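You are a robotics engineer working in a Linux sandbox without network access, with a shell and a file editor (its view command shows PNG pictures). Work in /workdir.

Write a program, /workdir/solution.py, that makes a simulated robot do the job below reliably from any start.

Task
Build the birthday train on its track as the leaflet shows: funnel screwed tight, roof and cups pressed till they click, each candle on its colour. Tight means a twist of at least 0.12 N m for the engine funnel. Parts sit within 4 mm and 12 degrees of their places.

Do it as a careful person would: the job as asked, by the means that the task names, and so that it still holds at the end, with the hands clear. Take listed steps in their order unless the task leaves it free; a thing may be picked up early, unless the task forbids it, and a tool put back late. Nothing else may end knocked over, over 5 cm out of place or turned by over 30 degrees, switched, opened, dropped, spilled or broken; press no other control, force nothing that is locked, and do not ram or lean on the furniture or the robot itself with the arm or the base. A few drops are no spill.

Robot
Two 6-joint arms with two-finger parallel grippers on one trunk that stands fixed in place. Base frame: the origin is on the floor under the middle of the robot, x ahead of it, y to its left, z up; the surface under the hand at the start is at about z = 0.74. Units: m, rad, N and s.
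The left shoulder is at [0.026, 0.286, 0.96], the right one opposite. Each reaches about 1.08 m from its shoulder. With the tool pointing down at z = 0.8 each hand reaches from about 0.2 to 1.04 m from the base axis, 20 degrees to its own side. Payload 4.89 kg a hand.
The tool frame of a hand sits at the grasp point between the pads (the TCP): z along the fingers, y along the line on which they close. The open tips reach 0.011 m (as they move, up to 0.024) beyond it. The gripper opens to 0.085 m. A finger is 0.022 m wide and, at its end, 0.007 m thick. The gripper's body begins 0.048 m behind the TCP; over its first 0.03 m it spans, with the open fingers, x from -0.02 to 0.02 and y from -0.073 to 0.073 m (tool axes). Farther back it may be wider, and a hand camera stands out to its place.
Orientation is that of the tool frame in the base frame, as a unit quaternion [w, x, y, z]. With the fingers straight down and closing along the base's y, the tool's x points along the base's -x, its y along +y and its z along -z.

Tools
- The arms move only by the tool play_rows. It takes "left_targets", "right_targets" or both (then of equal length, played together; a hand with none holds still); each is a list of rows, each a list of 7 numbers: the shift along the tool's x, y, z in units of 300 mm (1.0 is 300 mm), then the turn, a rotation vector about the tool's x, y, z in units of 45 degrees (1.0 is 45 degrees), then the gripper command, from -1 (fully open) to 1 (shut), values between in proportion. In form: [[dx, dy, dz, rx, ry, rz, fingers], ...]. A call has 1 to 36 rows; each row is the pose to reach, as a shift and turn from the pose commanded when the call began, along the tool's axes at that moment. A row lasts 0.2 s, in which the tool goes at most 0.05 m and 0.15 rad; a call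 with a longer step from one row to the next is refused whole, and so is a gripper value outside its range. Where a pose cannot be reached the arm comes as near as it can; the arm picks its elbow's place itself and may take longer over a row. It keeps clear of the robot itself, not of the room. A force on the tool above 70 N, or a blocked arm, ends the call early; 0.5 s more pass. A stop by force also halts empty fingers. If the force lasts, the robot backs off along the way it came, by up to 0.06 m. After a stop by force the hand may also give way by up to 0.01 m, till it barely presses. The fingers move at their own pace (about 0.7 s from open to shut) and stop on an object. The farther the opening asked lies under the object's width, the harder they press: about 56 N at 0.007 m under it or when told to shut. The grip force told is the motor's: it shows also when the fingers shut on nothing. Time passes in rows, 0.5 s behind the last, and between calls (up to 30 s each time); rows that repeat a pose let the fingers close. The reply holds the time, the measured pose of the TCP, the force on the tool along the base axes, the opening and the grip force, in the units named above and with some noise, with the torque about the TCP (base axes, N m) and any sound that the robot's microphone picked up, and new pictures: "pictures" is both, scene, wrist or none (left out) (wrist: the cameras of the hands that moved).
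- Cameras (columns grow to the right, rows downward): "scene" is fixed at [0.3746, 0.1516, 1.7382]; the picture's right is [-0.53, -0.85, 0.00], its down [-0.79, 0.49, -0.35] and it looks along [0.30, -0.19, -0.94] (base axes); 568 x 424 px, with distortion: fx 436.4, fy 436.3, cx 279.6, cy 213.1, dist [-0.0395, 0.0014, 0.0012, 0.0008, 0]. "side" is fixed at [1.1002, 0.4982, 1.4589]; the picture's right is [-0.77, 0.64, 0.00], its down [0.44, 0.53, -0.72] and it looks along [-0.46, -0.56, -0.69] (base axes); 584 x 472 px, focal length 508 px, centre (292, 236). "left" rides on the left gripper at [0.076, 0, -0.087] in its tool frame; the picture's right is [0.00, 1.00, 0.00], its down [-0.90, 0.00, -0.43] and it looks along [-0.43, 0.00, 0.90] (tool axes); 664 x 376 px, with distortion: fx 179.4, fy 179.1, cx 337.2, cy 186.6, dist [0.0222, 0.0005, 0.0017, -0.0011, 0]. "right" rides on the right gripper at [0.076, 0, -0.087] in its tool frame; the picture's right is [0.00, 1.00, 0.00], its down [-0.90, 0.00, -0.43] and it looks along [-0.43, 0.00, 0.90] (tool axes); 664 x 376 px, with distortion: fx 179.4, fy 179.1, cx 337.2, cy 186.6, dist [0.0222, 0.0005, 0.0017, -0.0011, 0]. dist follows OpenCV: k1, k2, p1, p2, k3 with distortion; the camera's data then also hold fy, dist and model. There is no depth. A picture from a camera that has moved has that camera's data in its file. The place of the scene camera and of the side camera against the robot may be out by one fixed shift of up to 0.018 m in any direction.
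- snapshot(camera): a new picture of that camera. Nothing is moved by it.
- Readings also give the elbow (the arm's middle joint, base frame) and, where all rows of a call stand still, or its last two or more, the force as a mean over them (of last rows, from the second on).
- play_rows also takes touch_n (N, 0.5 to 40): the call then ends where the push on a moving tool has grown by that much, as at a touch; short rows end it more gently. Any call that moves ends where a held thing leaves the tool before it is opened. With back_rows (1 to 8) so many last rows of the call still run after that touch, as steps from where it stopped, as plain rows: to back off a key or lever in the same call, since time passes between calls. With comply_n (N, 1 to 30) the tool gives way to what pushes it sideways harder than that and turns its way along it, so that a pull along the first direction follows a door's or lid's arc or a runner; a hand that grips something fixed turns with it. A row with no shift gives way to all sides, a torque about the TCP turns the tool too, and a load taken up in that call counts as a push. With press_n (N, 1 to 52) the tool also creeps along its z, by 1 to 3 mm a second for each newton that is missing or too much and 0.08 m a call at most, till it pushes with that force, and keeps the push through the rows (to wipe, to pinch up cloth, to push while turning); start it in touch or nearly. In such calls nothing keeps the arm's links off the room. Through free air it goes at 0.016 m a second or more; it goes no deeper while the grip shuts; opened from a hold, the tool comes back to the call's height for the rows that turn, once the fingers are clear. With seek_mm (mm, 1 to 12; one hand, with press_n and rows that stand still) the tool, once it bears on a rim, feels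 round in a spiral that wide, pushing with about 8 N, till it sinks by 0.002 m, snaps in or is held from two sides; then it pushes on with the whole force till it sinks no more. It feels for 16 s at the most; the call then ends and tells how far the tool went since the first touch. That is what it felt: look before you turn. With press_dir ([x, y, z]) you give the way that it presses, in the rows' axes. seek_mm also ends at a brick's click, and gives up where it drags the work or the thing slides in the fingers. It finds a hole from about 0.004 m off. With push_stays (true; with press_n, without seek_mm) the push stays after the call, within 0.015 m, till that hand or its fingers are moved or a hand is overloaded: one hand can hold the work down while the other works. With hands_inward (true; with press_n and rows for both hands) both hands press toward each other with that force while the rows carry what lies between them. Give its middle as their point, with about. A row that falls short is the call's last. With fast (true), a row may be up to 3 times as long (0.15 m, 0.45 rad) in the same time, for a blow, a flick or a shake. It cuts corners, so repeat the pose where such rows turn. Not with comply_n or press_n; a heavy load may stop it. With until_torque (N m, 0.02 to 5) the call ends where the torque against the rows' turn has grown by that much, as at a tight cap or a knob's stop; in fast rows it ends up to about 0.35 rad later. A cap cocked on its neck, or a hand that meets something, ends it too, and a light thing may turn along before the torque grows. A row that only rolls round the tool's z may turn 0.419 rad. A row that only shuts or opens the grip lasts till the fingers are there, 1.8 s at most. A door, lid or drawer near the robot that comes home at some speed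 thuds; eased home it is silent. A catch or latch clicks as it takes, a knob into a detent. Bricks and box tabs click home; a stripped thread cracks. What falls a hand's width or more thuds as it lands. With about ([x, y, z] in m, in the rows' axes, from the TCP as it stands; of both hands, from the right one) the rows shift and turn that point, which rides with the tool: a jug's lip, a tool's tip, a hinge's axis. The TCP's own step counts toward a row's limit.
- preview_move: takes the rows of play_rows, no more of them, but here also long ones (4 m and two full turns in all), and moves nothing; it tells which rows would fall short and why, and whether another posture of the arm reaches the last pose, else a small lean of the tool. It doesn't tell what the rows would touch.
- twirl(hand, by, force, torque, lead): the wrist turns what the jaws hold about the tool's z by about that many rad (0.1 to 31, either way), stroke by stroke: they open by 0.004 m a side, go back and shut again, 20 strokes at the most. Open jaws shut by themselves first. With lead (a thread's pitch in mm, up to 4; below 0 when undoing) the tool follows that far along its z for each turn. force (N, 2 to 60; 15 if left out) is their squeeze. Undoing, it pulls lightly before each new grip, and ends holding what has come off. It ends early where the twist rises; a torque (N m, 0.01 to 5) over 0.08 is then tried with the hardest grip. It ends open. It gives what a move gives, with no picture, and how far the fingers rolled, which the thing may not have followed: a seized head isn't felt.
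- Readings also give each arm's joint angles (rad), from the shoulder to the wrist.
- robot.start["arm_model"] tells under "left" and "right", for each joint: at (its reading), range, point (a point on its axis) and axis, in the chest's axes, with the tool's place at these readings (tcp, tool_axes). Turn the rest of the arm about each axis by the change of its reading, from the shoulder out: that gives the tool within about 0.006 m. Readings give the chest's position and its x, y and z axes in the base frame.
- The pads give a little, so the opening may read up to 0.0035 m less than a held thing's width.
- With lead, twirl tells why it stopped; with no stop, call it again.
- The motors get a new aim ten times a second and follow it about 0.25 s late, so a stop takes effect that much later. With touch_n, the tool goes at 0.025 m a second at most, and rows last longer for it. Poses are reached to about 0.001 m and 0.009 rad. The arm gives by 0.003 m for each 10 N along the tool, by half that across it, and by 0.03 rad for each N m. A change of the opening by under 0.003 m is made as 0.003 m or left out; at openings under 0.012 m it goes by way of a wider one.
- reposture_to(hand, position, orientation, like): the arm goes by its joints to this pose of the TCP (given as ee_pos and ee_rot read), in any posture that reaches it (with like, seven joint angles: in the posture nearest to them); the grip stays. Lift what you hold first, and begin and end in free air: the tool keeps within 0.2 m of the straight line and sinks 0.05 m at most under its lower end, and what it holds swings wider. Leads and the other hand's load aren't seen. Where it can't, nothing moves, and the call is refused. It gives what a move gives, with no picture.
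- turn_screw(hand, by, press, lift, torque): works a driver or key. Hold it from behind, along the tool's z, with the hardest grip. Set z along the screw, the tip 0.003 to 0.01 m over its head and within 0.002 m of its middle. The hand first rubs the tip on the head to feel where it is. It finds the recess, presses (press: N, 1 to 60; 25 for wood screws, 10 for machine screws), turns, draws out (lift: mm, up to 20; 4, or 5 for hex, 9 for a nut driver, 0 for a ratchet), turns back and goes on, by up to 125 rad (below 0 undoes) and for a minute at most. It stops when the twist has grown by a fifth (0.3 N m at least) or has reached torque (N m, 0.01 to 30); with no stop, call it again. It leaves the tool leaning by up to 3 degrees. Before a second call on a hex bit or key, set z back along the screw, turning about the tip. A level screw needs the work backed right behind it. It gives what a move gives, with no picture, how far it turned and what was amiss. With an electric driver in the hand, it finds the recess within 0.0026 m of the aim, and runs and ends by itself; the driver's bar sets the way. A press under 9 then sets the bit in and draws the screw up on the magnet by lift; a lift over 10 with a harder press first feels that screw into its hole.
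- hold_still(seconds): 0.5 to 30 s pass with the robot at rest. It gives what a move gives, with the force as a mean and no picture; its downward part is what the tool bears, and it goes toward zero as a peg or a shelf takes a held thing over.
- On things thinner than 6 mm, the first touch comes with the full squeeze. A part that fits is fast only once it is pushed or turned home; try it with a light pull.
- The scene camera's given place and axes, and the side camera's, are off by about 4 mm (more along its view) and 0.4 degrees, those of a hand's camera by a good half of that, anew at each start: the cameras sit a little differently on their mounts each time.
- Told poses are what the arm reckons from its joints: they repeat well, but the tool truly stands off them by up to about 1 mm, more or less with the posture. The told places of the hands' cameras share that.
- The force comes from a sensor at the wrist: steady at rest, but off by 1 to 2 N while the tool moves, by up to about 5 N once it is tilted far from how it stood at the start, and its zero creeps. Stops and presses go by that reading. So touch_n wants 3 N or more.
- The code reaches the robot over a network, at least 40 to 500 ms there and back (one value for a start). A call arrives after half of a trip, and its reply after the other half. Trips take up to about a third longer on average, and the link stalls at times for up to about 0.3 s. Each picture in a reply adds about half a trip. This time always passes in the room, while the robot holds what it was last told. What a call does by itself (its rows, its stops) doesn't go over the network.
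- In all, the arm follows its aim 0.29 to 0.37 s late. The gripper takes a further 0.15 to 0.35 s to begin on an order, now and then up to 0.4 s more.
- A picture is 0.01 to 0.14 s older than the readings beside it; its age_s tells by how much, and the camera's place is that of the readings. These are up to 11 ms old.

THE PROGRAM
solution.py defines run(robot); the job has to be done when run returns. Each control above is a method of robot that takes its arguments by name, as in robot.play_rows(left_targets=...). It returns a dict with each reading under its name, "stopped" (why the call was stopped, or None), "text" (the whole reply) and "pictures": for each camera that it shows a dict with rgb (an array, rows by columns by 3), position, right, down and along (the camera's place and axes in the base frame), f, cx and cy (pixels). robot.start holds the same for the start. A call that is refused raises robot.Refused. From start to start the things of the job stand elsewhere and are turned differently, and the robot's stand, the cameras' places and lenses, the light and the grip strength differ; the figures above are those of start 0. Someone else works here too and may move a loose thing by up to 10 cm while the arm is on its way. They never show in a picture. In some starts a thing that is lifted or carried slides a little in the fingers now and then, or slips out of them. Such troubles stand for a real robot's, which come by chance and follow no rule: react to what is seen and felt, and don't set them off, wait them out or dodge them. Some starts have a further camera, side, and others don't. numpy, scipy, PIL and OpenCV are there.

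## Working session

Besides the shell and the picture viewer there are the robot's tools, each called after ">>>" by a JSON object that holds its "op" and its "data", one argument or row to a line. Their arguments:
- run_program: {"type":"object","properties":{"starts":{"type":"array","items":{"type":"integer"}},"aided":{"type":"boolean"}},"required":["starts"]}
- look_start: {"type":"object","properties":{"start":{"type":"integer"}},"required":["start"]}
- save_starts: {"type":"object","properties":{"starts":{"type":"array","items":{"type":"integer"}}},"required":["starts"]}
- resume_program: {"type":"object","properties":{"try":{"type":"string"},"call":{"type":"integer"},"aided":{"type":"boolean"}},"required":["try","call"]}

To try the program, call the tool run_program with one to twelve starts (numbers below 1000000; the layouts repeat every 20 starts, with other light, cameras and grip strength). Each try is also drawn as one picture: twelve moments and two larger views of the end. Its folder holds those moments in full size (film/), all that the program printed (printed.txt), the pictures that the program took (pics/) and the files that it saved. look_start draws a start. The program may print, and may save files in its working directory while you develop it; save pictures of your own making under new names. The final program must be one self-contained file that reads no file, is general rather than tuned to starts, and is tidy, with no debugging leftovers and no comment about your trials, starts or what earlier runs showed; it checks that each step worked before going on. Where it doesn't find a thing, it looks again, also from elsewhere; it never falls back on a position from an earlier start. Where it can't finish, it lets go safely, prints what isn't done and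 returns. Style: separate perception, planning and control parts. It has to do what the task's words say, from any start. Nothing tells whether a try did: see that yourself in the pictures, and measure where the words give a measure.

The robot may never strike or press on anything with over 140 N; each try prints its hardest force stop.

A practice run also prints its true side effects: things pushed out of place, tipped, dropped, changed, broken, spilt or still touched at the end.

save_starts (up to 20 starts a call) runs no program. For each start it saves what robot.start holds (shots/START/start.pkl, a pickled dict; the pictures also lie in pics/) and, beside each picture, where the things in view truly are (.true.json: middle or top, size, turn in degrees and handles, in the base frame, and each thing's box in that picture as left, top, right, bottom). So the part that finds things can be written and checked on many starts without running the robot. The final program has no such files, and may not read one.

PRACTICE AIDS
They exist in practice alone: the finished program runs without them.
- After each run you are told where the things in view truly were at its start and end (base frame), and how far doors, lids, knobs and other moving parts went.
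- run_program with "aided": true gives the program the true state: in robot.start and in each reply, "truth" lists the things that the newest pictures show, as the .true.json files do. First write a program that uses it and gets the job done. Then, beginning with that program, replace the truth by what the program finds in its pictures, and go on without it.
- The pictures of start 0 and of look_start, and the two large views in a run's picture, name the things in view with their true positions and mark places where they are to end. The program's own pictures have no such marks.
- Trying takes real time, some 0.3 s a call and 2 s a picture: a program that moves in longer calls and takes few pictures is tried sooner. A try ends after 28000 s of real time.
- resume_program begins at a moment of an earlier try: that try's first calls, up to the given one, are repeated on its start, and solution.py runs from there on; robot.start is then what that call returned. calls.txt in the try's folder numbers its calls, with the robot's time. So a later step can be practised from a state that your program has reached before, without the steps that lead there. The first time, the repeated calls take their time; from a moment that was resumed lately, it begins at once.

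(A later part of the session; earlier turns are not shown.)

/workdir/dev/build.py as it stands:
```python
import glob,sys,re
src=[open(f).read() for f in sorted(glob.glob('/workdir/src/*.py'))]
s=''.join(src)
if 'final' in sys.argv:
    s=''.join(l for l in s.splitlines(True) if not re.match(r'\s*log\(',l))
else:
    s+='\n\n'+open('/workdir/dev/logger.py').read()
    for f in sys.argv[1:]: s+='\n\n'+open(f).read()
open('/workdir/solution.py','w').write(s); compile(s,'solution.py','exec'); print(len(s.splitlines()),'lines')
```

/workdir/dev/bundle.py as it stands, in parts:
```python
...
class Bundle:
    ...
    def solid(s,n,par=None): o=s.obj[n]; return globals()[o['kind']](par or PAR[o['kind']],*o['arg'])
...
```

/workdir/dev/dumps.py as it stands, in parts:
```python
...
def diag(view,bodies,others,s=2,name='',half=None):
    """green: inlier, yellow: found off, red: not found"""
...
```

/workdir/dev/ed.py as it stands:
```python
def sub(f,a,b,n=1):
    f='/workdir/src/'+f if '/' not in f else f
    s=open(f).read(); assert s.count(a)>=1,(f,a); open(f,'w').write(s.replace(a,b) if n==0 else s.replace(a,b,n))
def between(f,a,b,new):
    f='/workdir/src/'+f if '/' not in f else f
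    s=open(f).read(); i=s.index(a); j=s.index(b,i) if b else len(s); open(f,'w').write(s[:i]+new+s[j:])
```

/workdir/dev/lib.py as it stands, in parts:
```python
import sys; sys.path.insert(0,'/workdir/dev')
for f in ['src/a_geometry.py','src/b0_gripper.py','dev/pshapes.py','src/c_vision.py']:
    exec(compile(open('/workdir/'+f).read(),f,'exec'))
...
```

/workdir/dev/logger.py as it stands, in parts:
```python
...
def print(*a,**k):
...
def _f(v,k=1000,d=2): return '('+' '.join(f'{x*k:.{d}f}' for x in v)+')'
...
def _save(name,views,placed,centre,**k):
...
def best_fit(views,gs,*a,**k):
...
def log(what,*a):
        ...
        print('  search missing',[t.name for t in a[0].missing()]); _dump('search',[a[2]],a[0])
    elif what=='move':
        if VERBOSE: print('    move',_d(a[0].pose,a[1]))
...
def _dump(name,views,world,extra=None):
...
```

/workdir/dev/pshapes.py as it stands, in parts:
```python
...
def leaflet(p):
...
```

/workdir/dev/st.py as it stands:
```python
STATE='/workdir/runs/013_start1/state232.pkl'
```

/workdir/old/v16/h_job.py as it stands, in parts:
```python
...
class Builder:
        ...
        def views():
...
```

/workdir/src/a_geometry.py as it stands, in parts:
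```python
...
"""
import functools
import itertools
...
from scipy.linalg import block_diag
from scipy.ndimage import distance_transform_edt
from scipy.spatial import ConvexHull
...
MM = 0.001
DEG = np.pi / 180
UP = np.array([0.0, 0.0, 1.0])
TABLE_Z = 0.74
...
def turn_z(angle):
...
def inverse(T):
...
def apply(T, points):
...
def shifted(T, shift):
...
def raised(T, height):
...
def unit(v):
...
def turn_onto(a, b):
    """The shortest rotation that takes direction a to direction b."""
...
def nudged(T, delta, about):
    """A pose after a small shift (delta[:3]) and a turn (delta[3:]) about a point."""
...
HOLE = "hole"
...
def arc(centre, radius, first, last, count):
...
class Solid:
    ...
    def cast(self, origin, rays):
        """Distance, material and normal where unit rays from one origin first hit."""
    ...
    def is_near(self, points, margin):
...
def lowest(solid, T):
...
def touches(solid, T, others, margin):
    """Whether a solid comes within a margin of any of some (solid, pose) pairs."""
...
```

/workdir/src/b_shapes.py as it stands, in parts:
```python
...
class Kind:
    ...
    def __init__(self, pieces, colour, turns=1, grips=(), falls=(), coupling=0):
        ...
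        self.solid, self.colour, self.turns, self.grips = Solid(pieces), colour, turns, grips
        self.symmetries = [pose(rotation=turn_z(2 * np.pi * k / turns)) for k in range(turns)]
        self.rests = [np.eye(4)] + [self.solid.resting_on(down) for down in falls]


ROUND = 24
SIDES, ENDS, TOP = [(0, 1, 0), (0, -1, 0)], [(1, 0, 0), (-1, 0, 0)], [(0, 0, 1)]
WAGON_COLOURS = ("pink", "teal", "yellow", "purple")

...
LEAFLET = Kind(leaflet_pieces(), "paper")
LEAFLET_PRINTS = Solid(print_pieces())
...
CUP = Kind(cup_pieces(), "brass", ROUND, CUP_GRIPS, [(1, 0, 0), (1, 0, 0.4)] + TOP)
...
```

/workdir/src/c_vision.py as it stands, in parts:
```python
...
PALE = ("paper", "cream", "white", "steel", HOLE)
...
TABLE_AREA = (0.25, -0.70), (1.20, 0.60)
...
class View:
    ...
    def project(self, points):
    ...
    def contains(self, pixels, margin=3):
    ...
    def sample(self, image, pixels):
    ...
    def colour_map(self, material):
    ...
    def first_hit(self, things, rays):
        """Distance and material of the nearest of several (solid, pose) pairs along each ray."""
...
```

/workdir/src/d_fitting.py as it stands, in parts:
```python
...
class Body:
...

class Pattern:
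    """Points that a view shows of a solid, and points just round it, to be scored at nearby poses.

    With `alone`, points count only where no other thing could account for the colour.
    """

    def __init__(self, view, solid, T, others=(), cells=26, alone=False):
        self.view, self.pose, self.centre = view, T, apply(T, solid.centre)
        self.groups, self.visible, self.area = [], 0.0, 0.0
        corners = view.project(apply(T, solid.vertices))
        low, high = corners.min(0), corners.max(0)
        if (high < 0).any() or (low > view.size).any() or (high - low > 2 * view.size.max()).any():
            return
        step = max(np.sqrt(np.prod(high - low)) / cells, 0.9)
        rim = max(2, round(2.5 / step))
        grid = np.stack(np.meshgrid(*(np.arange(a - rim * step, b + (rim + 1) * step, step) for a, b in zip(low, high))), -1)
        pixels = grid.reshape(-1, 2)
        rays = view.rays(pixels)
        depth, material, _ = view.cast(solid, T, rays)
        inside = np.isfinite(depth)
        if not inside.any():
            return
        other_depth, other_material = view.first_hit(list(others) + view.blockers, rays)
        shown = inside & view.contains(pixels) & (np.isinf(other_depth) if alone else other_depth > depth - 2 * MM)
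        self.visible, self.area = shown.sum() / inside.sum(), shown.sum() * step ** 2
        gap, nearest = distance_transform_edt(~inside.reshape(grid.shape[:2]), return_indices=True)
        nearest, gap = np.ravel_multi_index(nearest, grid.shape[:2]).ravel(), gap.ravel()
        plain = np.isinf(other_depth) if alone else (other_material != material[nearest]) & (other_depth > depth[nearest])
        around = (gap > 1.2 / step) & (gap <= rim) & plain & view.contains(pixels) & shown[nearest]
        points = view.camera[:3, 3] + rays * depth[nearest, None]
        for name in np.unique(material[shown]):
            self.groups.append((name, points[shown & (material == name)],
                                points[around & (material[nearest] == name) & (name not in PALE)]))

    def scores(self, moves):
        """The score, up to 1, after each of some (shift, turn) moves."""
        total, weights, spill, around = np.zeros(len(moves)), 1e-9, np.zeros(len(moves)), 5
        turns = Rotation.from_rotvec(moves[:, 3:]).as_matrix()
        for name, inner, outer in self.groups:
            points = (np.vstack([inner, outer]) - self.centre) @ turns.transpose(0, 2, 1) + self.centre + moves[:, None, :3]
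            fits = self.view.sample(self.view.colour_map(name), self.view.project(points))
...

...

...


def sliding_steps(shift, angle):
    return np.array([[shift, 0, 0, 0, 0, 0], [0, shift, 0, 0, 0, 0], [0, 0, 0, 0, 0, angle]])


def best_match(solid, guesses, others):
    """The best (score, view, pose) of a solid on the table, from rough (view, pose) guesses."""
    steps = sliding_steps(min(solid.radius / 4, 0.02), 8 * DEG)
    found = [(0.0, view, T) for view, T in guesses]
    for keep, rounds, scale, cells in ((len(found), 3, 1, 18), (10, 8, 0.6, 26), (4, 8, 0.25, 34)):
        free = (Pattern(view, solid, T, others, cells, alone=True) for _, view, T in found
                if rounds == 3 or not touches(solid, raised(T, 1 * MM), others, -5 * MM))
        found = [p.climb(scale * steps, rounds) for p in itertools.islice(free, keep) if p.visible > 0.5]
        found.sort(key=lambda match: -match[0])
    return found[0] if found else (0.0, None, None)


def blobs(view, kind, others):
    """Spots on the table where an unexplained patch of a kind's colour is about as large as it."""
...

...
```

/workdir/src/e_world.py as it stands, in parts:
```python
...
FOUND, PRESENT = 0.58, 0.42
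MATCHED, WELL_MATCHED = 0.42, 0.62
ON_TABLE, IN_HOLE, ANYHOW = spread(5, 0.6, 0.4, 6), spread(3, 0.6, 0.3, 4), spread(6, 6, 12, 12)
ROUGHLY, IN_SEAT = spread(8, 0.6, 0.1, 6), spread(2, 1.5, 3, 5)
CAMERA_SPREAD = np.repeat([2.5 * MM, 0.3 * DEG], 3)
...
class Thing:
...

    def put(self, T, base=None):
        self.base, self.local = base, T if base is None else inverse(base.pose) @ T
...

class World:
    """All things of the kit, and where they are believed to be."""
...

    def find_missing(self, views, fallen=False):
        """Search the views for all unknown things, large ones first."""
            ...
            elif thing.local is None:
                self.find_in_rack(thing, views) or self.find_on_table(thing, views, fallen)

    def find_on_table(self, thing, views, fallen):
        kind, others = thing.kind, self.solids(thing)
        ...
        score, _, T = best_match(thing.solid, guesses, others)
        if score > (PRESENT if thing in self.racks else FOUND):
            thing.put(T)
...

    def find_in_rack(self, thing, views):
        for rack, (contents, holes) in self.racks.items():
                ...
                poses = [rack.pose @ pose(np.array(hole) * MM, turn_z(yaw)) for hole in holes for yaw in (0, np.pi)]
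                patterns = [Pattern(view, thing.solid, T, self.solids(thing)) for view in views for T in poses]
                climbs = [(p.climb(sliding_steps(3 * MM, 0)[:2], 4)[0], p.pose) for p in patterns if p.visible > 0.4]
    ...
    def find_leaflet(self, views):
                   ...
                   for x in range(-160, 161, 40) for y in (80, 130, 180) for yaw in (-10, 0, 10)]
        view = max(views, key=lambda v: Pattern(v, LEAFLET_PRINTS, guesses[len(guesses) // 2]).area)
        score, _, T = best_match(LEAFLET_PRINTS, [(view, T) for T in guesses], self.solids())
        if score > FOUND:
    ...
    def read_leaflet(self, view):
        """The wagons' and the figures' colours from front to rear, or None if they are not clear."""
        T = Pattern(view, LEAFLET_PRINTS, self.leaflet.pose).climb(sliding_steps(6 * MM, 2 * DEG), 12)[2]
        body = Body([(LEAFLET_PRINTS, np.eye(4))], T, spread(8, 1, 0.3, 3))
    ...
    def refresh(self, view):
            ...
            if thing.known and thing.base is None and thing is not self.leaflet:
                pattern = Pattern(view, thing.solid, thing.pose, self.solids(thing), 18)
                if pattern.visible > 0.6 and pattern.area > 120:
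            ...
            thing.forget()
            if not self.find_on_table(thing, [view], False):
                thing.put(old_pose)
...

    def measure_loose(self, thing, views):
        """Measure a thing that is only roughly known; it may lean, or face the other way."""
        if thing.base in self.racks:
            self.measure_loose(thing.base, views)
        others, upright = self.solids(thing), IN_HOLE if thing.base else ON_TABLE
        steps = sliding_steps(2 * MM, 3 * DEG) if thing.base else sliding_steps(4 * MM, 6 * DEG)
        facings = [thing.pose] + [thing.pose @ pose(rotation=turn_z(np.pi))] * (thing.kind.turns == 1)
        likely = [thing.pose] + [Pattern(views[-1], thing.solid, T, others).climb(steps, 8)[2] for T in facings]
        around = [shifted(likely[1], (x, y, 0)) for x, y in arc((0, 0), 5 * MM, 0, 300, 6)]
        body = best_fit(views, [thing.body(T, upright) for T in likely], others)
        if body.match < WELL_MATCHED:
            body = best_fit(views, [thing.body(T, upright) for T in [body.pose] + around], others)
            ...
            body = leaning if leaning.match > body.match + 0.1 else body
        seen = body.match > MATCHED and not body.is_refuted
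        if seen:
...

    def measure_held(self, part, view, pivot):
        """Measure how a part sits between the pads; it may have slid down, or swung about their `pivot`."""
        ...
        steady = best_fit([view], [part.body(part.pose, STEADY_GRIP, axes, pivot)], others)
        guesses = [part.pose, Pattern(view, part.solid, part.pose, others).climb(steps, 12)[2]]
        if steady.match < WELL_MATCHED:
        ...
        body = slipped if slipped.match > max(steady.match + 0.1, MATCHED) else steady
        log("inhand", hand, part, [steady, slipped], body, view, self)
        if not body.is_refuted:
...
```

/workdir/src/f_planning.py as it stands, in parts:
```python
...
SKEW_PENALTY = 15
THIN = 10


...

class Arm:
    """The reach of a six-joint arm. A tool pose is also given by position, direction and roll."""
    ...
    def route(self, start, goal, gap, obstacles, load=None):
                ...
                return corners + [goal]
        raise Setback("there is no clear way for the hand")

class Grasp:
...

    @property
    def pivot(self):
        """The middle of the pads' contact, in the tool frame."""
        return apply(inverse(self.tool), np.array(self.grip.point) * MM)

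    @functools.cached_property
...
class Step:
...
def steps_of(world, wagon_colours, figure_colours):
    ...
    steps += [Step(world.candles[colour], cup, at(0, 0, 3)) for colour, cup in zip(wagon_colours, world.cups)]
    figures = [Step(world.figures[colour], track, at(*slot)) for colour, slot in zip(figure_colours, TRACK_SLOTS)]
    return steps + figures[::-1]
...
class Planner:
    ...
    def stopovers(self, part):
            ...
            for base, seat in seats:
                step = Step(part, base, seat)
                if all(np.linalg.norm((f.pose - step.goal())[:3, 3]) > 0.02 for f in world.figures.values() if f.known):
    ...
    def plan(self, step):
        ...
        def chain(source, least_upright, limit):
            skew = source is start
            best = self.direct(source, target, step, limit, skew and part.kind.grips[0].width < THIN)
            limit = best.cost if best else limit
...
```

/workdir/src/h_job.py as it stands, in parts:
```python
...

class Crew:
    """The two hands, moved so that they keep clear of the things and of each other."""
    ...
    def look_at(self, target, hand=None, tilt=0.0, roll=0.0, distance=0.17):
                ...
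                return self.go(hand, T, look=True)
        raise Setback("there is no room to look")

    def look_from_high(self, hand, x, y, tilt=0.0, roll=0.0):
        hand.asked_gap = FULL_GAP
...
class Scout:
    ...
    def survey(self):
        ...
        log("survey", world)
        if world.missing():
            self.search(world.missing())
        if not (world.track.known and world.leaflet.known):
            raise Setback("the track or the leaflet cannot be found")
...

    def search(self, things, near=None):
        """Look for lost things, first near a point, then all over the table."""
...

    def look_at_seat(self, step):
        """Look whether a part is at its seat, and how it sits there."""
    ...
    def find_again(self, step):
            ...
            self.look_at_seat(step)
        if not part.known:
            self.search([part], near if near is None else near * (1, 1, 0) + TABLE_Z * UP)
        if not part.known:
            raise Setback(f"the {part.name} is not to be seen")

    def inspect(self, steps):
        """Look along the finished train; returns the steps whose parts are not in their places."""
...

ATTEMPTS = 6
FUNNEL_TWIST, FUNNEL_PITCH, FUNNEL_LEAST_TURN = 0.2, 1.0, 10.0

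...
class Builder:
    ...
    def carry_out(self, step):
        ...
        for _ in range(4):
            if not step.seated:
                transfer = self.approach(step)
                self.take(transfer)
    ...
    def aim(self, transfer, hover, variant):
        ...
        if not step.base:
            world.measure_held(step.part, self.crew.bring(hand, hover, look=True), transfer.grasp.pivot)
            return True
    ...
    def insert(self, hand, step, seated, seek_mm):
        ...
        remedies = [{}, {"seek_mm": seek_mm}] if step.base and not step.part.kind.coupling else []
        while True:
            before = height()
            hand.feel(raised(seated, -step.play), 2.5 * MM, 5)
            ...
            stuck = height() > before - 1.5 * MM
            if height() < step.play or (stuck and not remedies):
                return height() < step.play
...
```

View /workdir/view/b.png

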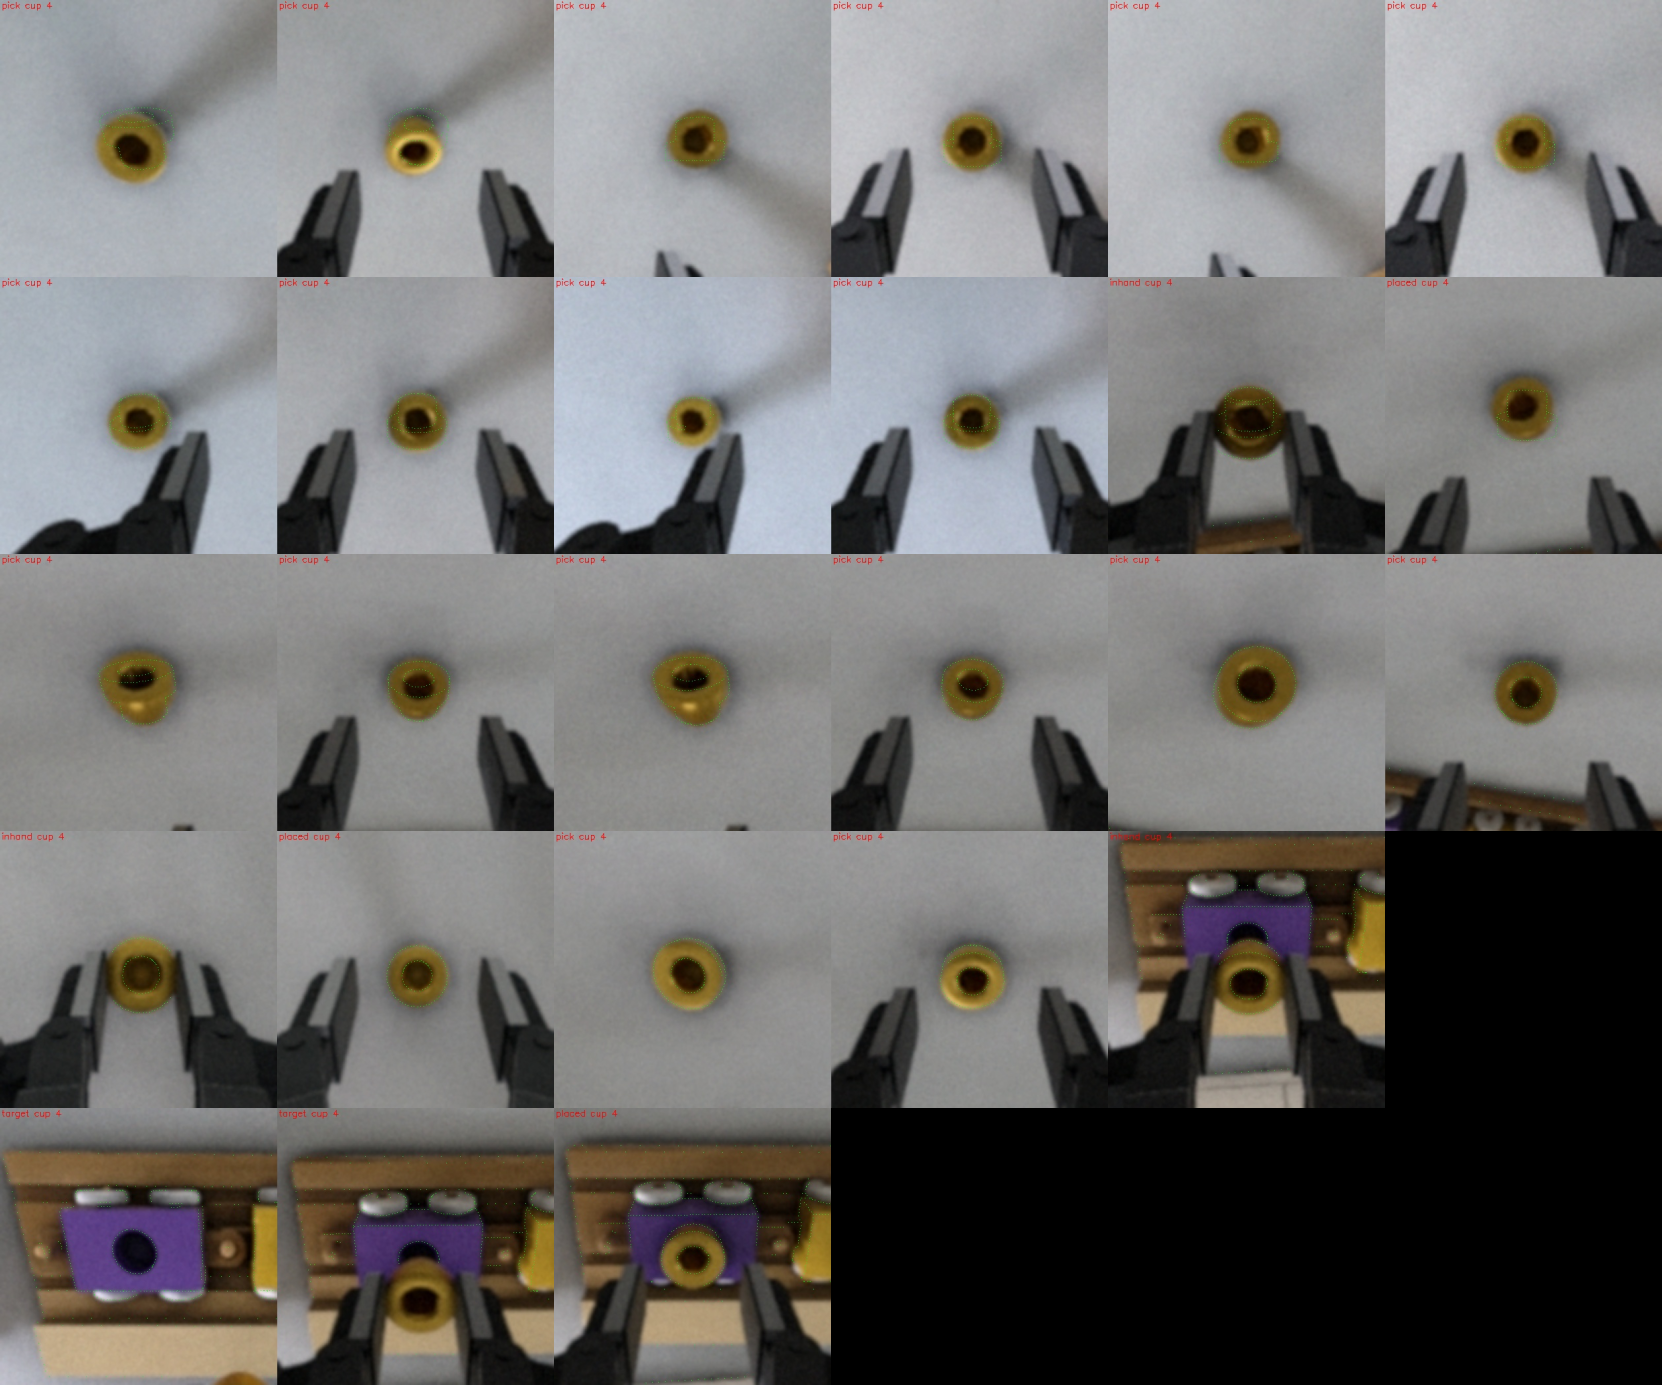

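```bash
cd /workdir; sed -n 203,211p runs/019_start24/log.txt | cut -c1-170; ls runs/019_start24 | grep number | head -8; python - <<'E'
import cv2,glob,numpy as np
fs=sorted(glob.glob('runs/019_start24/ov*number*.jpg'))[:5]
ims=[cv2.imread(f) for f in fs]
r1=np.hstack(ims[:2]+ims[3:4]); r2=np.hstack([ims[2],ims[4]])
cv2.imwrite('view/a.png',np.vstack([r1,r2]))
E
```

```text
  t 1050.0 cpu 194 call 406
-- number seen True *m0.55(-0.27 0.81 -0.06)(0.60 0.17 0.24) m0.55 m0.51 m0.51 (0.842 0.351 0.745)
  grip left y tilt 20 gap 8.1 F (-0.8 0.1 0.9) N 52.6 
  inhand m0.54(0.01 -0.01 -0.01)(0.01 -0.09 -0.00) *m0.69(-4.89 0.09 5.16)(-0.12 -4.58 -0.03) gap 8.1
  target True m0.64(1.28 0.21 0.03)(0.02 -0.03 -0.17)
  felt (-0.07 0.07 5.17)(0.25 0.03 0.22) F (-0.6 0.5 2.1) M [-0.07, -0.06, 0.08] gap 8.1 stopped in row 10 (left hand): touch
  placed number m0.11 REFUTED (-0.13 -0.09 0.06)(0.02 0.04 0.27) 
Setback: the number does not sit in its place
  SETBACK call 420 t 1076.8 [('left', None, '(0.884 -0.051 0.891)', 0.0159, 0.016), ('right', None, '(0.421 -0.521 1.070)', 0.0205, 0.02)] 
ov089_pick_number.jpg
ov090_inhand_number.jpg
ov091_target_number.jpg
ov092_placed_number.jpg
ov093_placed_number.jpg
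ov094_placed_number.jpg
ov095_placed_number.jpg
ov096_placed_number.jpg
```

View /workdir/view/a.png

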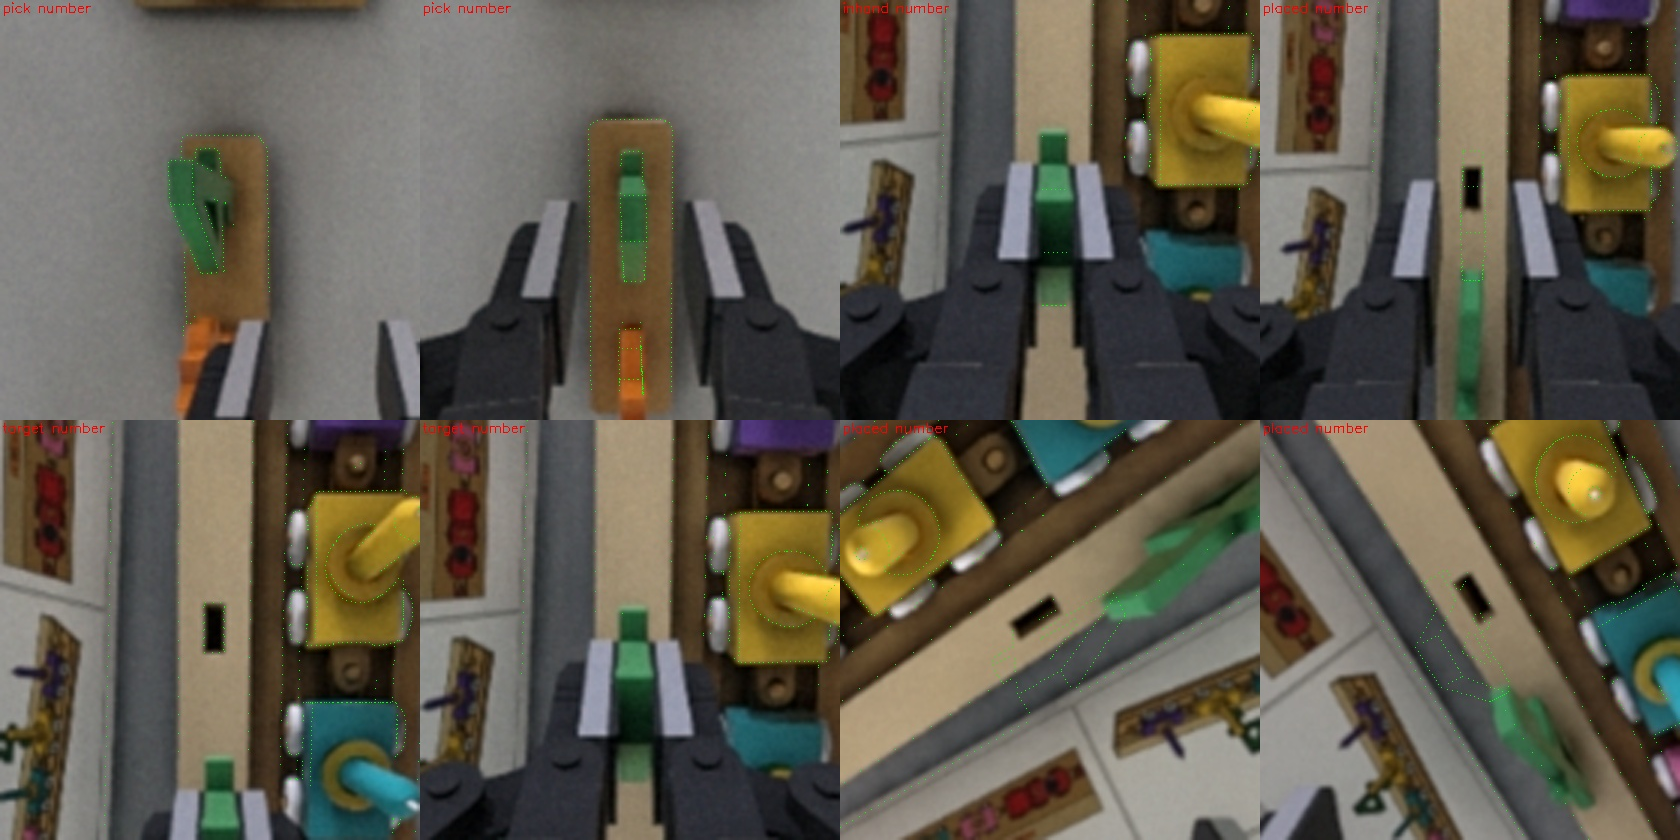

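```bash
cd /workdir; export OMP_NUM_THREADS=1; cp -r src old/v19; cat > dev/e1.py <<'E'
exec(open('/workdir/dev/ed.py').read())
between('d_fitting.py','class Pattern:','def sliding_steps','''class Pattern:
    """Points that views show of a solid, and points just round it, to be scored at nearby poses.

    With `alone`, points count only where no other thing could account for the colour.
    """

    def __init__(self, views, solid, T, others=(), cells=26, alone=False):
        self.pose, self.centre = T, apply(T, solid.centre)
        self.groups, self.visible, self.area = [], 0.0, 0.0
        for view in views:
            self.add(view, solid, list(others) + view.blockers, cells, alone)
        self.visible /= len(views)

    def add(self, view, solid, others, cells, alone):
        corners = view.project(apply(self.pose, solid.vertices))
        low, high = corners.min(0), corners.max(0)
        if (high < 0).any() or (low > view.size).any() or (high - low > 2 * view.size.max()).any():
            return
        step = max(np.sqrt(np.prod(high - low)) / cells, 0.9)
        rim = max(2, round(2.5 / step))
        grid = np.stack(np.meshgrid(*(np.arange(a - rim * step, b + (rim + 1) * step, step) for a, b in zip(low, high))), -1)
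        pixels = grid.reshape(-1, 2)
        rays = view.rays(pixels)
        depth, material, _ = view.cast(solid, self.pose, rays)
        inside = np.isfinite(depth)
        if not inside.any():
            return
        other_depth, other_material = view.first_hit(others, rays)
        shown = inside & view.contains(pixels) & (np.isinf(other_depth) if alone else other_depth > depth - 2 * MM)
        self.visible += shown.sum() / inside.sum()
        self.area += shown.sum() * step ** 2
        gap, nearest = distance_transform_edt(~inside.reshape(grid.shape[:2]), return_indices=True)
        nearest, gap = np.ravel_multi_index(nearest, grid.shape[:2]).ravel(), gap.ravel()
        plain = np.isinf(other_depth) if alone else (other_material != material[nearest]) & (other_depth > depth[nearest])
        around = (gap > 1.2 / step) & (gap <= rim) & plain & view.contains(pixels) & shown[nearest]
        points = view.camera[:3, 3] + rays * depth[nearest, None]
        for name in np.unique(material[shown]):
            self.groups.append((view, name, points[shown & (material == name)],
                                points[around & (material[nearest] == name) & (name not in PALE)]))

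    def scores(self, moves):
        """The score, up to 1, after each of some (shift, turn) moves."""
        total, weights, spill, around = np.zeros(len(moves)), 1e-9, np.zeros(len(moves)), 5
        turns = Rotation.from_rotvec(moves[:, 3:]).as_matrix()
        for view, name, inner, outer in self.groups:
            points = (np.vstack([inner, outer]) - self.centre) @ turns.transpose(0, 2, 1) + self.centre + moves[:, None, :3]
            fits = view.sample(view.colour_map(name), view.project(points))
            weight = len(inner) ** 0.5 * (0.4 if name in PALE else 1)
            total, weights = total + weight * fits[:, :len(inner)].mean(1), weights + weight
            spill, around = spill + fits[:, len(inner):].sum(1), around + len(outer)
        return total / weights - 0.7 * spill / around

    def score(self):
        return self.scores(np.zeros((1, 6)))[0]

    def climb(self, steps, rounds):
        """The best (score, pose) found by trying sums of the given steps, ever finer."""
        signs = np.array(list(itertools.product((0, -1, 1), repeat=len(steps))))
        trials = signs[np.count_nonzero(signs, 1) <= (3 if len(steps) == 3 else 2)] @ steps
        move, best = np.zeros(6), 0.0
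        for _ in range(rounds):
            scores = self.scores(move + trials)
            k = scores.argmax()
            move, best = move + trials[k], scores[k]
            if k == 0:
                trials = trials / 2
        return best, nudged(self.pose, move, self.centre)


''')
between('d_fitting.py','def best_match','def blobs','''def best_match(solid, guesses, others):
    """The best (score, pose) of a solid on the table, from rough (view, pose) guesses."""
    steps = sliding_steps(min(solid.radius / 4, 0.02), 8 * DEG)
    found = [(0.0, T, view) for view, T in guesses]
    for keep, rounds, scale, cells in ((len(found), 3, 1, 18), (10, 8, 0.6, 26), (4, 8, 0.25, 34)):
        free = ((Pattern([view], solid, T, others, cells, alone=True), view) for _, T, view in found
                if rounds == 3 or not touches(solid, raised(T, 1 * MM), others, -5 * MM))
        found = [(*p.climb(scale * steps, rounds), view) for p, view in itertools.islice(free, keep) if p.visible > 0.5]
        found.sort(key=lambda match: -match[0])
    return found[0][:2] if found else (0.0, None)


''')
s=open('src/d_fitting.py').read()
s+='''

def stray_colour(view, colour, others):
    """At half size: a colour where no known solid accounts for it, where the view can tell, and its depths."""
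    shown = view.colour_map(colour)[::2, ::2]
    pixels = 2 * np.indices(shown.shape)[::-1].reshape(2, -1).T
    depth, material = (a.reshape(shown.shape) for a in view.first_hit(others + view.blockers, view.rays(pixels)))
    explained = np.zeros_like(shown)
    for name in set(np.unique(material)) - {""}:
        near = cv2.dilate((material == name).astype(np.float32), np.ones((5, 5)))
        anything = name in (colour, "paper") or (colour == "black" and name in (HOLE, "groove"))
        explained = np.maximum(explained, near * (1 if anything else view.colour_map(name)[::2, ::2]))
    return np.dstack([shown * (1 - explained), 1 - shown * explained, np.minimum(depth, 9)]).astype(np.float32)


def stray_spots(views, kind, others, middle, reach, cell):
    """Points within reach of a middle where views agree on stray colour of a kind, the clearest first."""
    axes = [np.arange(c - reach, c + reach, cell) for c in middle[:2]] + [TABLE_Z + np.arange(cell / 2, 0.09, cell)]
    points = np.stack(np.meshgrid(*axes, indexing="ij"), -1)
    votes, voters = np.zeros((2, *points.shape[:3]))
    for view in views:
        pixels = view.project(points)
        stray, sure, depth = np.moveaxis(view.sample(stray_colour(view, kind.colour, others), pixels / 2), -1, 0)
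        sight = points - view.camera[:3, 3]
        in_sight = view.contains(pixels) & (depth > np.linalg.norm(sight, axis=-1) - cell) & (sight[..., 2] < 0)
        votes, voters = votes + in_sight * stray, voters + in_sight * sure
    filled = (votes / (voters + 0.5)) ** 3 * on_table(points) * np.exp((TABLE_Z - points[..., 2]) / 0.08)
    density, spots = gaussian_filter(filled, 6 * MM / cell), []
    while density.max() > 0.02 and len(spots) < 4:
        near = np.linalg.norm(points - points.reshape(-1, 3)[density.argmax()], axis=-1) < 1.3 * kind.solid.radius + cell
        spots.append(np.average(points[near], 0, filled[near]))
        log("spot", spots[-1], density.max())
        density[near] = 0
    return spots


def attitudes(kind):
    """Rotations that cover all the ways in which a kind can lie."""
    count = 120 if kind.turns == ROUND else 36
    height, around = np.linspace(1, -1, count), np.arange(count) * np.pi * (3 - 5 ** 0.5)
    axes = np.column_stack([np.sqrt(1 - height ** 2) * np.cos(around), np.sqrt(1 - height ** 2) * np.sin(around), height])
    return [turn_onto(UP, axis) @ turn_z(spin * DEG) for axis in axes for spin in np.arange(0, 360 / kind.turns, 30)]


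def distinct(kind, matches):
    """The (score, pose) matches, best first, without those that are much like a better one."""
    kept = []
    for score, T in sorted(matches, key=lambda match: -match[0]):
        twins = (T @ np.array(kind.symmetries))[:, :3, :3]
        if all((twins * other[:3, :3]).sum((1, 2)).max() < 1 + 2 * np.cos(20 * DEG) for _, other in kept):
            kept.append((score, T))
    return kept


def likely_poses(kind, views, others, spot):
    """The best few poses, in any attitude, of a kind whose colour shows round a spot."""
    others = [(solid, T) for solid, T in others if solid.is_near(apply(inverse(T), spot[None]), kind.solid.radius + 0.06)]
    steps = np.diag(np.repeat([4 * MM, 9 * DEG], 3))
    found = [(0.0, pose(spot - R @ kind.heart, R)) for R in attitudes(kind)]
    for keep, rounds, scale, cells in ((len(found), 0, 1, 12), (80, 4, 1, 14), (24, 6, 0.7, 20), (10, 8, 0.4, 28)):
        above = (raised(T, max(TABLE_Z - lowest(kind.solid, T), 0)) for _, T in found[:keep])
        patterns = [p for p in (Pattern(views, kind.solid, T, others, cells) for T in above) if p.visible > 0.3]
        found = distinct(kind, [p.climb(scale * steps, rounds) if rounds else (p.score(), p.pose) for p in patterns])
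    return [T for _, T in found]
'''
open('src/d_fitting.py','w').write(s)
sub('a_geometry.py','import distance_transform_edt','import distance_transform_edt, gaussian_filter')
sub('b_shapes.py','''        self.symmetries =''','''        coloured = np.vstack([piece.rings.reshape(-1, 3) for piece in pieces if piece.material == colour])
        self.heart = (coloured.min(0) + coloured.max(0)) / 2
        self.symmetries =''')
f='e_world.py'
sub(f,'def find_missing(self, views, fallen=False):','def find_missing(self, views):')
sub(f,'self.find_on_table(thing, views, fallen)','self.find_on_table(thing, views)')
between(f,'    def find_on_table','        if score > (PRESENT','''    def find_on_table(self, thing, views):
        kind, others = thing.kind, self.solids(thing)
        guesses = [(view, T) for view in views for spot in blobs(view, kind, others) for T in poses_at(kind, np.eye(4), spot)]
        score, T = best_match(thing.solid, guesses, others)
''')
sub(f,'    def find_in_rack(','''    def find_anyhow(self, thing, views, spot):
        """Find a thing in any attitude, from close views all round a spot."""
        others = self.solids(thing)
        for centre in stray_spots(views, thing.kind, others, spot, 0.05, 3 * MM)[:1]:
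            poses = likely_poses(thing.kind, views, others, centre)
            upright = [pose(T[:3, 3] * (1, 1, 0) + TABLE_Z * UP, turn_onto(T[:3, 2], UP) @ T[:3, :3])
                       for T in poses if T[2, 2] > 0.9 and T[2, 3] < TABLE_Z + 6 * MM]
            bodies = [thing.body(T, ON_TABLE) for T in upright] + [thing.body(T, ANYHOW) for T in poses]
            merits = []
            for k, body in enumerate(bodies):
                fit_bodies(views, [body], others, (9, 6, 4, 3, 2.5))
                sunk = max(TABLE_Z - 2 * MM - lowest(thing.solid, body.pose), 0)
                merits.append(body.match + Pattern(views, thing.solid, body.pose, others).score()
                              + 0.1 * (k < len(upright)) - 50 * sunk)
            log("anyhow", thing, views, bodies, merits, spot, self)
            if max(merits, default=0) > RECOGNISED:
                thing.put(bodies[np.argmax(merits)].pose)
        return thing.known

    def find_in_rack(''')
sub(f,'MATCHED, WELL_MATCHED = 0.42, 0.62','MATCHED, WELL_MATCHED, RECOGNISED = 0.42, 0.62, 0.9')
sub(f,'Pattern(view, thing.solid, T, self.solids(thing)) for view in views','Pattern([view], thing.solid, T, self.solids(thing)) for view in views')
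sub(f,'Pattern(v, LEAFLET_PRINTS','Pattern([v], LEAFLET_PRINTS')
sub(f,'score, _, T = best_match(LEAFLET','score, T = best_match(LEAFLET')
sub(f,'Pattern(view, LEAFLET_PRINTS, self.leaflet.pose).climb(sliding_steps(6 * MM, 2 * DEG), 12)[2]','Pattern([view], LEAFLET_PRINTS, self.leaflet.pose).climb(sliding_steps(6 * MM, 2 * DEG), 12)[1]')
sub(f,'Pattern(view, thing.solid, thing.pose, self.solids(thing), 18)','Pattern([view], thing.solid, thing.pose, self.solids(thing), 18)')
sub(f,'self.find_on_table(thing, [view], False)','self.find_on_table(thing, [view])')
sub(f,'Pattern(views[-1], thing.solid, T, others).climb(steps, 8)[2]','Pattern(views[-1:], thing.solid, T, others).climb(steps, 8)[1]')
sub(f,'Pattern(view, part.solid, part.pose, others).climb(steps, 12)[2]','Pattern([view], part.solid, part.pose, others).climb(steps, 12)[1]')
E
python dev/e1.py; grep -n "Pattern(" src/*.py | grep -v "Pattern(\[\|Pattern(views"; python dev/build.py
```

```text
2226 lines
```

```bash
cd /workdir; export OMP_NUM_THREADS=1; cat > dev/e1.py <<'E'
exec(open('/workdir/dev/ed.py').read())
f='e_world.py'
between(f,'    def measure_loose','        seen = body.match > MATCHED and not','''    def measure_loose(self, thing, views):
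        """Measure a thing that is only roughly known; tells whether it was seen."""
        if thing.base in self.racks:
            self.measure_loose(thing.base, views)
        others = self.solids(thing)
        if thing.is_askew:
            T = Pattern(views, thing.solid, thing.pose, others).climb(sliding_steps(2 * MM, 3 * DEG), 8)[1]
            body = best_fit(views, [thing.body(guess, ASKEW) for guess in (thing.pose, T)], others)
        else:
            body = standing_fit(thing, views, others)
''')
sub(f,'class World:','''def standing_fit(thing, views, others):
    """Fit a thing that stands about where it is believed to; it may lean, or face the other way."""
    upright = IN_HOLE if thing.base else ON_TABLE
    steps = sliding_steps(2 * MM, 3 * DEG) if thing.base else sliding_steps(4 * MM, 6 * DEG)
    facings = [thing.pose] + [thing.pose @ pose(rotation=turn_z(np.pi))] * (thing.kind.turns == 1)
    likely = [thing.pose] + [Pattern(views[-1:], thing.solid, T, others).climb(steps, 8)[1] for T in facings]
    around = [shifted(likely[1], (x, y, 0)) for x, y in arc((0, 0), 5 * MM, 0, 300, 6)]
    body = best_fit(views, [thing.body(T, upright) for T in likely], others)
    if body.match < WELL_MATCHED:
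        body = best_fit(views, [thing.body(T, upright) for T in [body.pose] + around], others)
    if body.match < WELL_MATCHED:
        leaning = best_fit(views, [thing.body(T, ANYHOW) for T in [body.pose] + likely], others)
        body = leaning if leaning.match > body.match + 0.1 else body
    return body


class World:''')
sub(f,'ROUGHLY, IN_SEAT = spread(8, 0.6, 0.1, 6), spread(2, 1.5, 3, 5)','ROUGHLY, IN_SEAT, ASKEW = spread(8, 0.6, 0.1, 6), spread(2, 1.5, 3, 5), spread(2, 1, 1.5, 3)')
sub(f,'    def put(self, T, base=None):','''    @property
    def is_askew(self):
        return self.base is None and (self.pose[2, 2] < 0.98 or self.pose[2, 3] > TABLE_Z + 6 * MM)

    def put(self, T, base=None):''')
between(f,'    def measure_held','        log("inhand"','''    def measure_held(self, part, view, grasp):
        """Measure how a part sits between the pads; it may have slid down, or swung about their middle.

        The picture of a thin part, which is seen edge on, does not tell that.
        """
        hand, others = part.base, self.solids(part)
        view.blockers = view.blockers[:1]
        y, pivot = hand.pose[:3, 1], apply(hand.pose, grasp.pivot)
        z = unit(UP - y * y[2])
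        axes, arm = np.column_stack([np.cross(y, z), y, z]), part.middle - pivot
        steps = np.array([[*(2 * MM * z), 0, 0, 0], [*np.cross(4 * DEG * y, arm), *(4 * DEG * y)]])
        steady = best_fit([view], [part.body(part.pose, STEADY_GRIP, axes, pivot)], others)
        guesses = [part.pose, Pattern([view], part.solid, part.pose, others).climb(steps, 12)[1]]
        if steady.match < WELL_MATCHED:
            guesses += [nudged(part.pose, np.r_[-slide * MM * z, swing * DEG * y], pivot)
                        for slide, swing in ((4, 0), (8, 0), (0, 8), (0, -8))]
        slipped = best_fit([view], [part.body(T, SLIPPED_GRIP, axes, pivot) for T in guesses], others)
        body = slipped if grasp.width > THIN and slipped.match > max(steady.match + 0.1, MATCHED) else steady
''')
sub('f_planning.py','THIN = 10\n','')
sub('f_planning.py','part.kind.grips[0].width < THIN','part.kind.grips[0].width * MM < THIN')
sub('b_shapes.py','ROUND = 24\n','ROUND = 24\nTHIN = 10 * MM\n')
sub('f_planning.py','''class Arm:''','''class NoRoom(Setback):
    """A move was not begun, since things are in its way."""


class Arm:''')
sub('f_planning.py','raise Setback("there is no clear way','raise NoRoom("there is no clear way')
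sub('f_planning.py','track, at(*slot)) for colour, slot in zip','track, at(*slot), 9 * MM) for colour, slot in zip')
sub('f_planning.py','step = Step(part, base, seat)','step = Step(part, base, seat, 9 * MM)')
f='h_job.py'
sub(f,'raise Setback("there is no room to look")','raise NoRoom("there is no room to look")')
sub(f,'    def look_from_high(','''    def look_round(self, target, distance):
        """Pictures of a point from above and from all sides where there is room."""
        views = []
        for tilt, roll in ALL_ROUND:
            with contextlib.suppress(NoRoom):
                views.append(self.look_at(target, None, tilt, roll, distance))
        return views

    def look_from_high(''')
sub(f,'class Crew:','''ALL_ROUND = (0, 0), (25 * DEG, -2.3), (30 * DEG, -0.9), (30 * DEG, 0.9), (25 * DEG, 2.3)


class Crew:''')
sub('a_geometry.py','import functools','import contextlib\nimport functools')
sub(f,'''        if world.missing():
            self.search(world.missing())
''','''        sweep = self.sweep()
        while world.missing() and (view := next(sweep, None)):
            world.find_missing([view])
            log("search", world, None, view)
''')
between(f,'    def search(','    def look_at_seat','''    def sweep(self):
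        """Pictures from all over the table, taken as they are asked for."""
        for roll, x, y in itertools.product((0, 2.4), (0.86, 0.68, 0.48), (-0.42, -0.15, 0.12, 0.38)):
            yield self.crew.look_from_high(self.crew.nearest_hand(np.array([x, y, 1.0])), x, y, 0, roll)

    def search(self, part, near):
        """Look for a lost part, first round a point, then all over the table."""
        crew, world = self.crew, self.world
        distance = 0.15 + part.solid.radius
        if near is not None:
            near = np.array([*near[:2], TABLE_Z + 0.02])
            views = crew.look_round(near, distance)
            for spot in world.sightings(part, views, near, 0.2):
                close = views if np.linalg.norm(spot - near) < 0.04 else crew.look_round(spot, distance)
                if world.find_in_rack(part, close) or world.find_anyhow(part, close, spot):
                    return
        for spot in world.sightings(part, list(self.sweep()), np.mean(TABLE_AREA, 0), 0.65):
            close = crew.look_round(spot, distance)
            if world.find_in_rack(part, close) or world.find_anyhow(part, close, spot):
                return
        raise Setback(f"the {part.name} is not to be seen")

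''')
between(f,'''            self.search([part], near if''','    def inspect','''            self.search(part, near)

''')
sub('e_world.py','    def find_anyhow(','''    def sightings(self, thing, views, middle, reach):
        """Spots where the views show a lost thing's colour, and no other thing that has moved there."""
        for view in views:
            self.refresh(view)
        return stray_spots(views, thing.kind, self.solids(thing), middle, reach, reach / 50)

    def find_anyhow(''')
between(f,'''        if not part.known:
            self.scout.find_again(step)
        for _ in range(4):''','''                transfer = self.approach''','''        for _ in range(MOST_TRANSFERS):
            if not part.known:
                self.scout.find_again(step)
            if not step.seated:
''')
sub(f,'ATTEMPTS = 6\n','ATTEMPTS, MOST_TRANSFERS = 8, 6\n')
sub(f,'''        if not step.seated:
            raise Setback(f"the {part.name} does not sit in its place")''','''        if not step.base and (not step.seated or transfer.pick.part[2, 2] < 0.98):
            part.forget()
        elif not step.seated:
            raise Setback(f"the {part.name} does not sit in its place")''')
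sub(f,'transfer.grasp.pivot)','transfer.grasp)',0)
sub(f,'''            if height() < step.play or (stuck''','''            if height() < sure or (stuck''')
sub(f,'''        while True:
            before = height()''','''        sure = 3 * MM if remedies and step.finish == "rest" else step.play
        while True:
            before = height()''')
sub('/workdir/dev/logger.py',"    elif what=='move':","""    elif what=='spot': print('    spot',_f(a[0],1,3),'%.3f'%a[1])
    elif what=='anyhow':
        t,views,bodies,merits,spot,world=a; o=np.argsort(merits)[::-1]
        print('  anyhow',t.name,len(views),*['%.2f/%.2f up%.2f'%(merits[k],bodies[k].match,bodies[k].pose[2,2]) for k in o[:5]],len(o) and _f(apply(bodies[o[0]].pose,t.solid.centre),1,3),'cpu %.0f'%time.process_time(),flush=True)
        _save('anyhow '+t.name,views,world.solids(t)+(bodies[o[0]].placed() if len(o) else []),spot,half=50); _dump('anyhow',views,world,(t.name,spot,len(o) and bodies[o[0]].pose))
    elif what=='move':""")
E
python dev/e1.py; cat > dev/drops.py <<'E'
# practice only: let parts fall on the way, to exercise the recovery
_rng=np.random.default_rng(); _dropped=set(); _deliver=Builder.deliver
def _deliver2(s,tr):
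    step,hand=tr.step,tr.hand; part=step.part
    if part.name.split()[-1] in DROP or part.name in DROP:
      if part not in _dropped and step.base and _rng.random()<PDROP:
        _dropped.add(part); goal=raised(tr.place.tool,tr.place.lift)
        cs=hand.arm.route(hand.pose,goal,hand.spread,s.crew.obstacles(hand),hand.load); path=[]; last=hand.pose
        for c in cs: path+=hand.arm.between(last,c,.01); last=c
        T=path[int(len(path)*_rng.uniform(*WHERE))]
        for k in range(40):
            d=unit(T[:3,2]+_rng.normal(0,TILT,3)*(1,1,0)); U=hand.arm.tool_pose(T[:3,3]+(0,0,.002*k),d,hand.arm.slack_and_roll(T)[1])
            if d[2]<-.5 and s.crew.is_clear(hand,U): T=U; break
        s.crew.bring(hand,T); print('DROP',part.name,_f(part.middle,1,3),'up %.2f'%part.pose[2,2])
        part.put(part.pose); hand.load=None; hand.set_gap(min(hand.gap+.02,.085))
        raise Setback(f'practice drop of the {part.name}')
    return _deliver(s,tr)
Builder.deliver=_deliver2
_co=Builder.carry_out
def _wt(s):
    for step in s.steps:
        log("begin", s)
        if not step.done:
            try: persist(functools.partial(s.carry_out, step), functools.partial(s.recover, step))
            except Setback:
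                print('Giving up on',step.part.name); s.let_go()
                if step.part.kind.coupling or step.part.kind is CUP: raise
    raise Setback('end of practice')
Builder.work_through=_wt
ATTEMPTS=4
E
echo "DROP=('chassis','cab','boiler','funnel','roof','pink wagon','yellow wagon','cup 1','cup 3','teal candle','purple candle','sun','number'); PDROP=1; TILT=.45; WHERE=(.2,.8)" > dev/st.py; python dev/build.py dev/st.py dev/drops.py
```

```text
2317 lines
```

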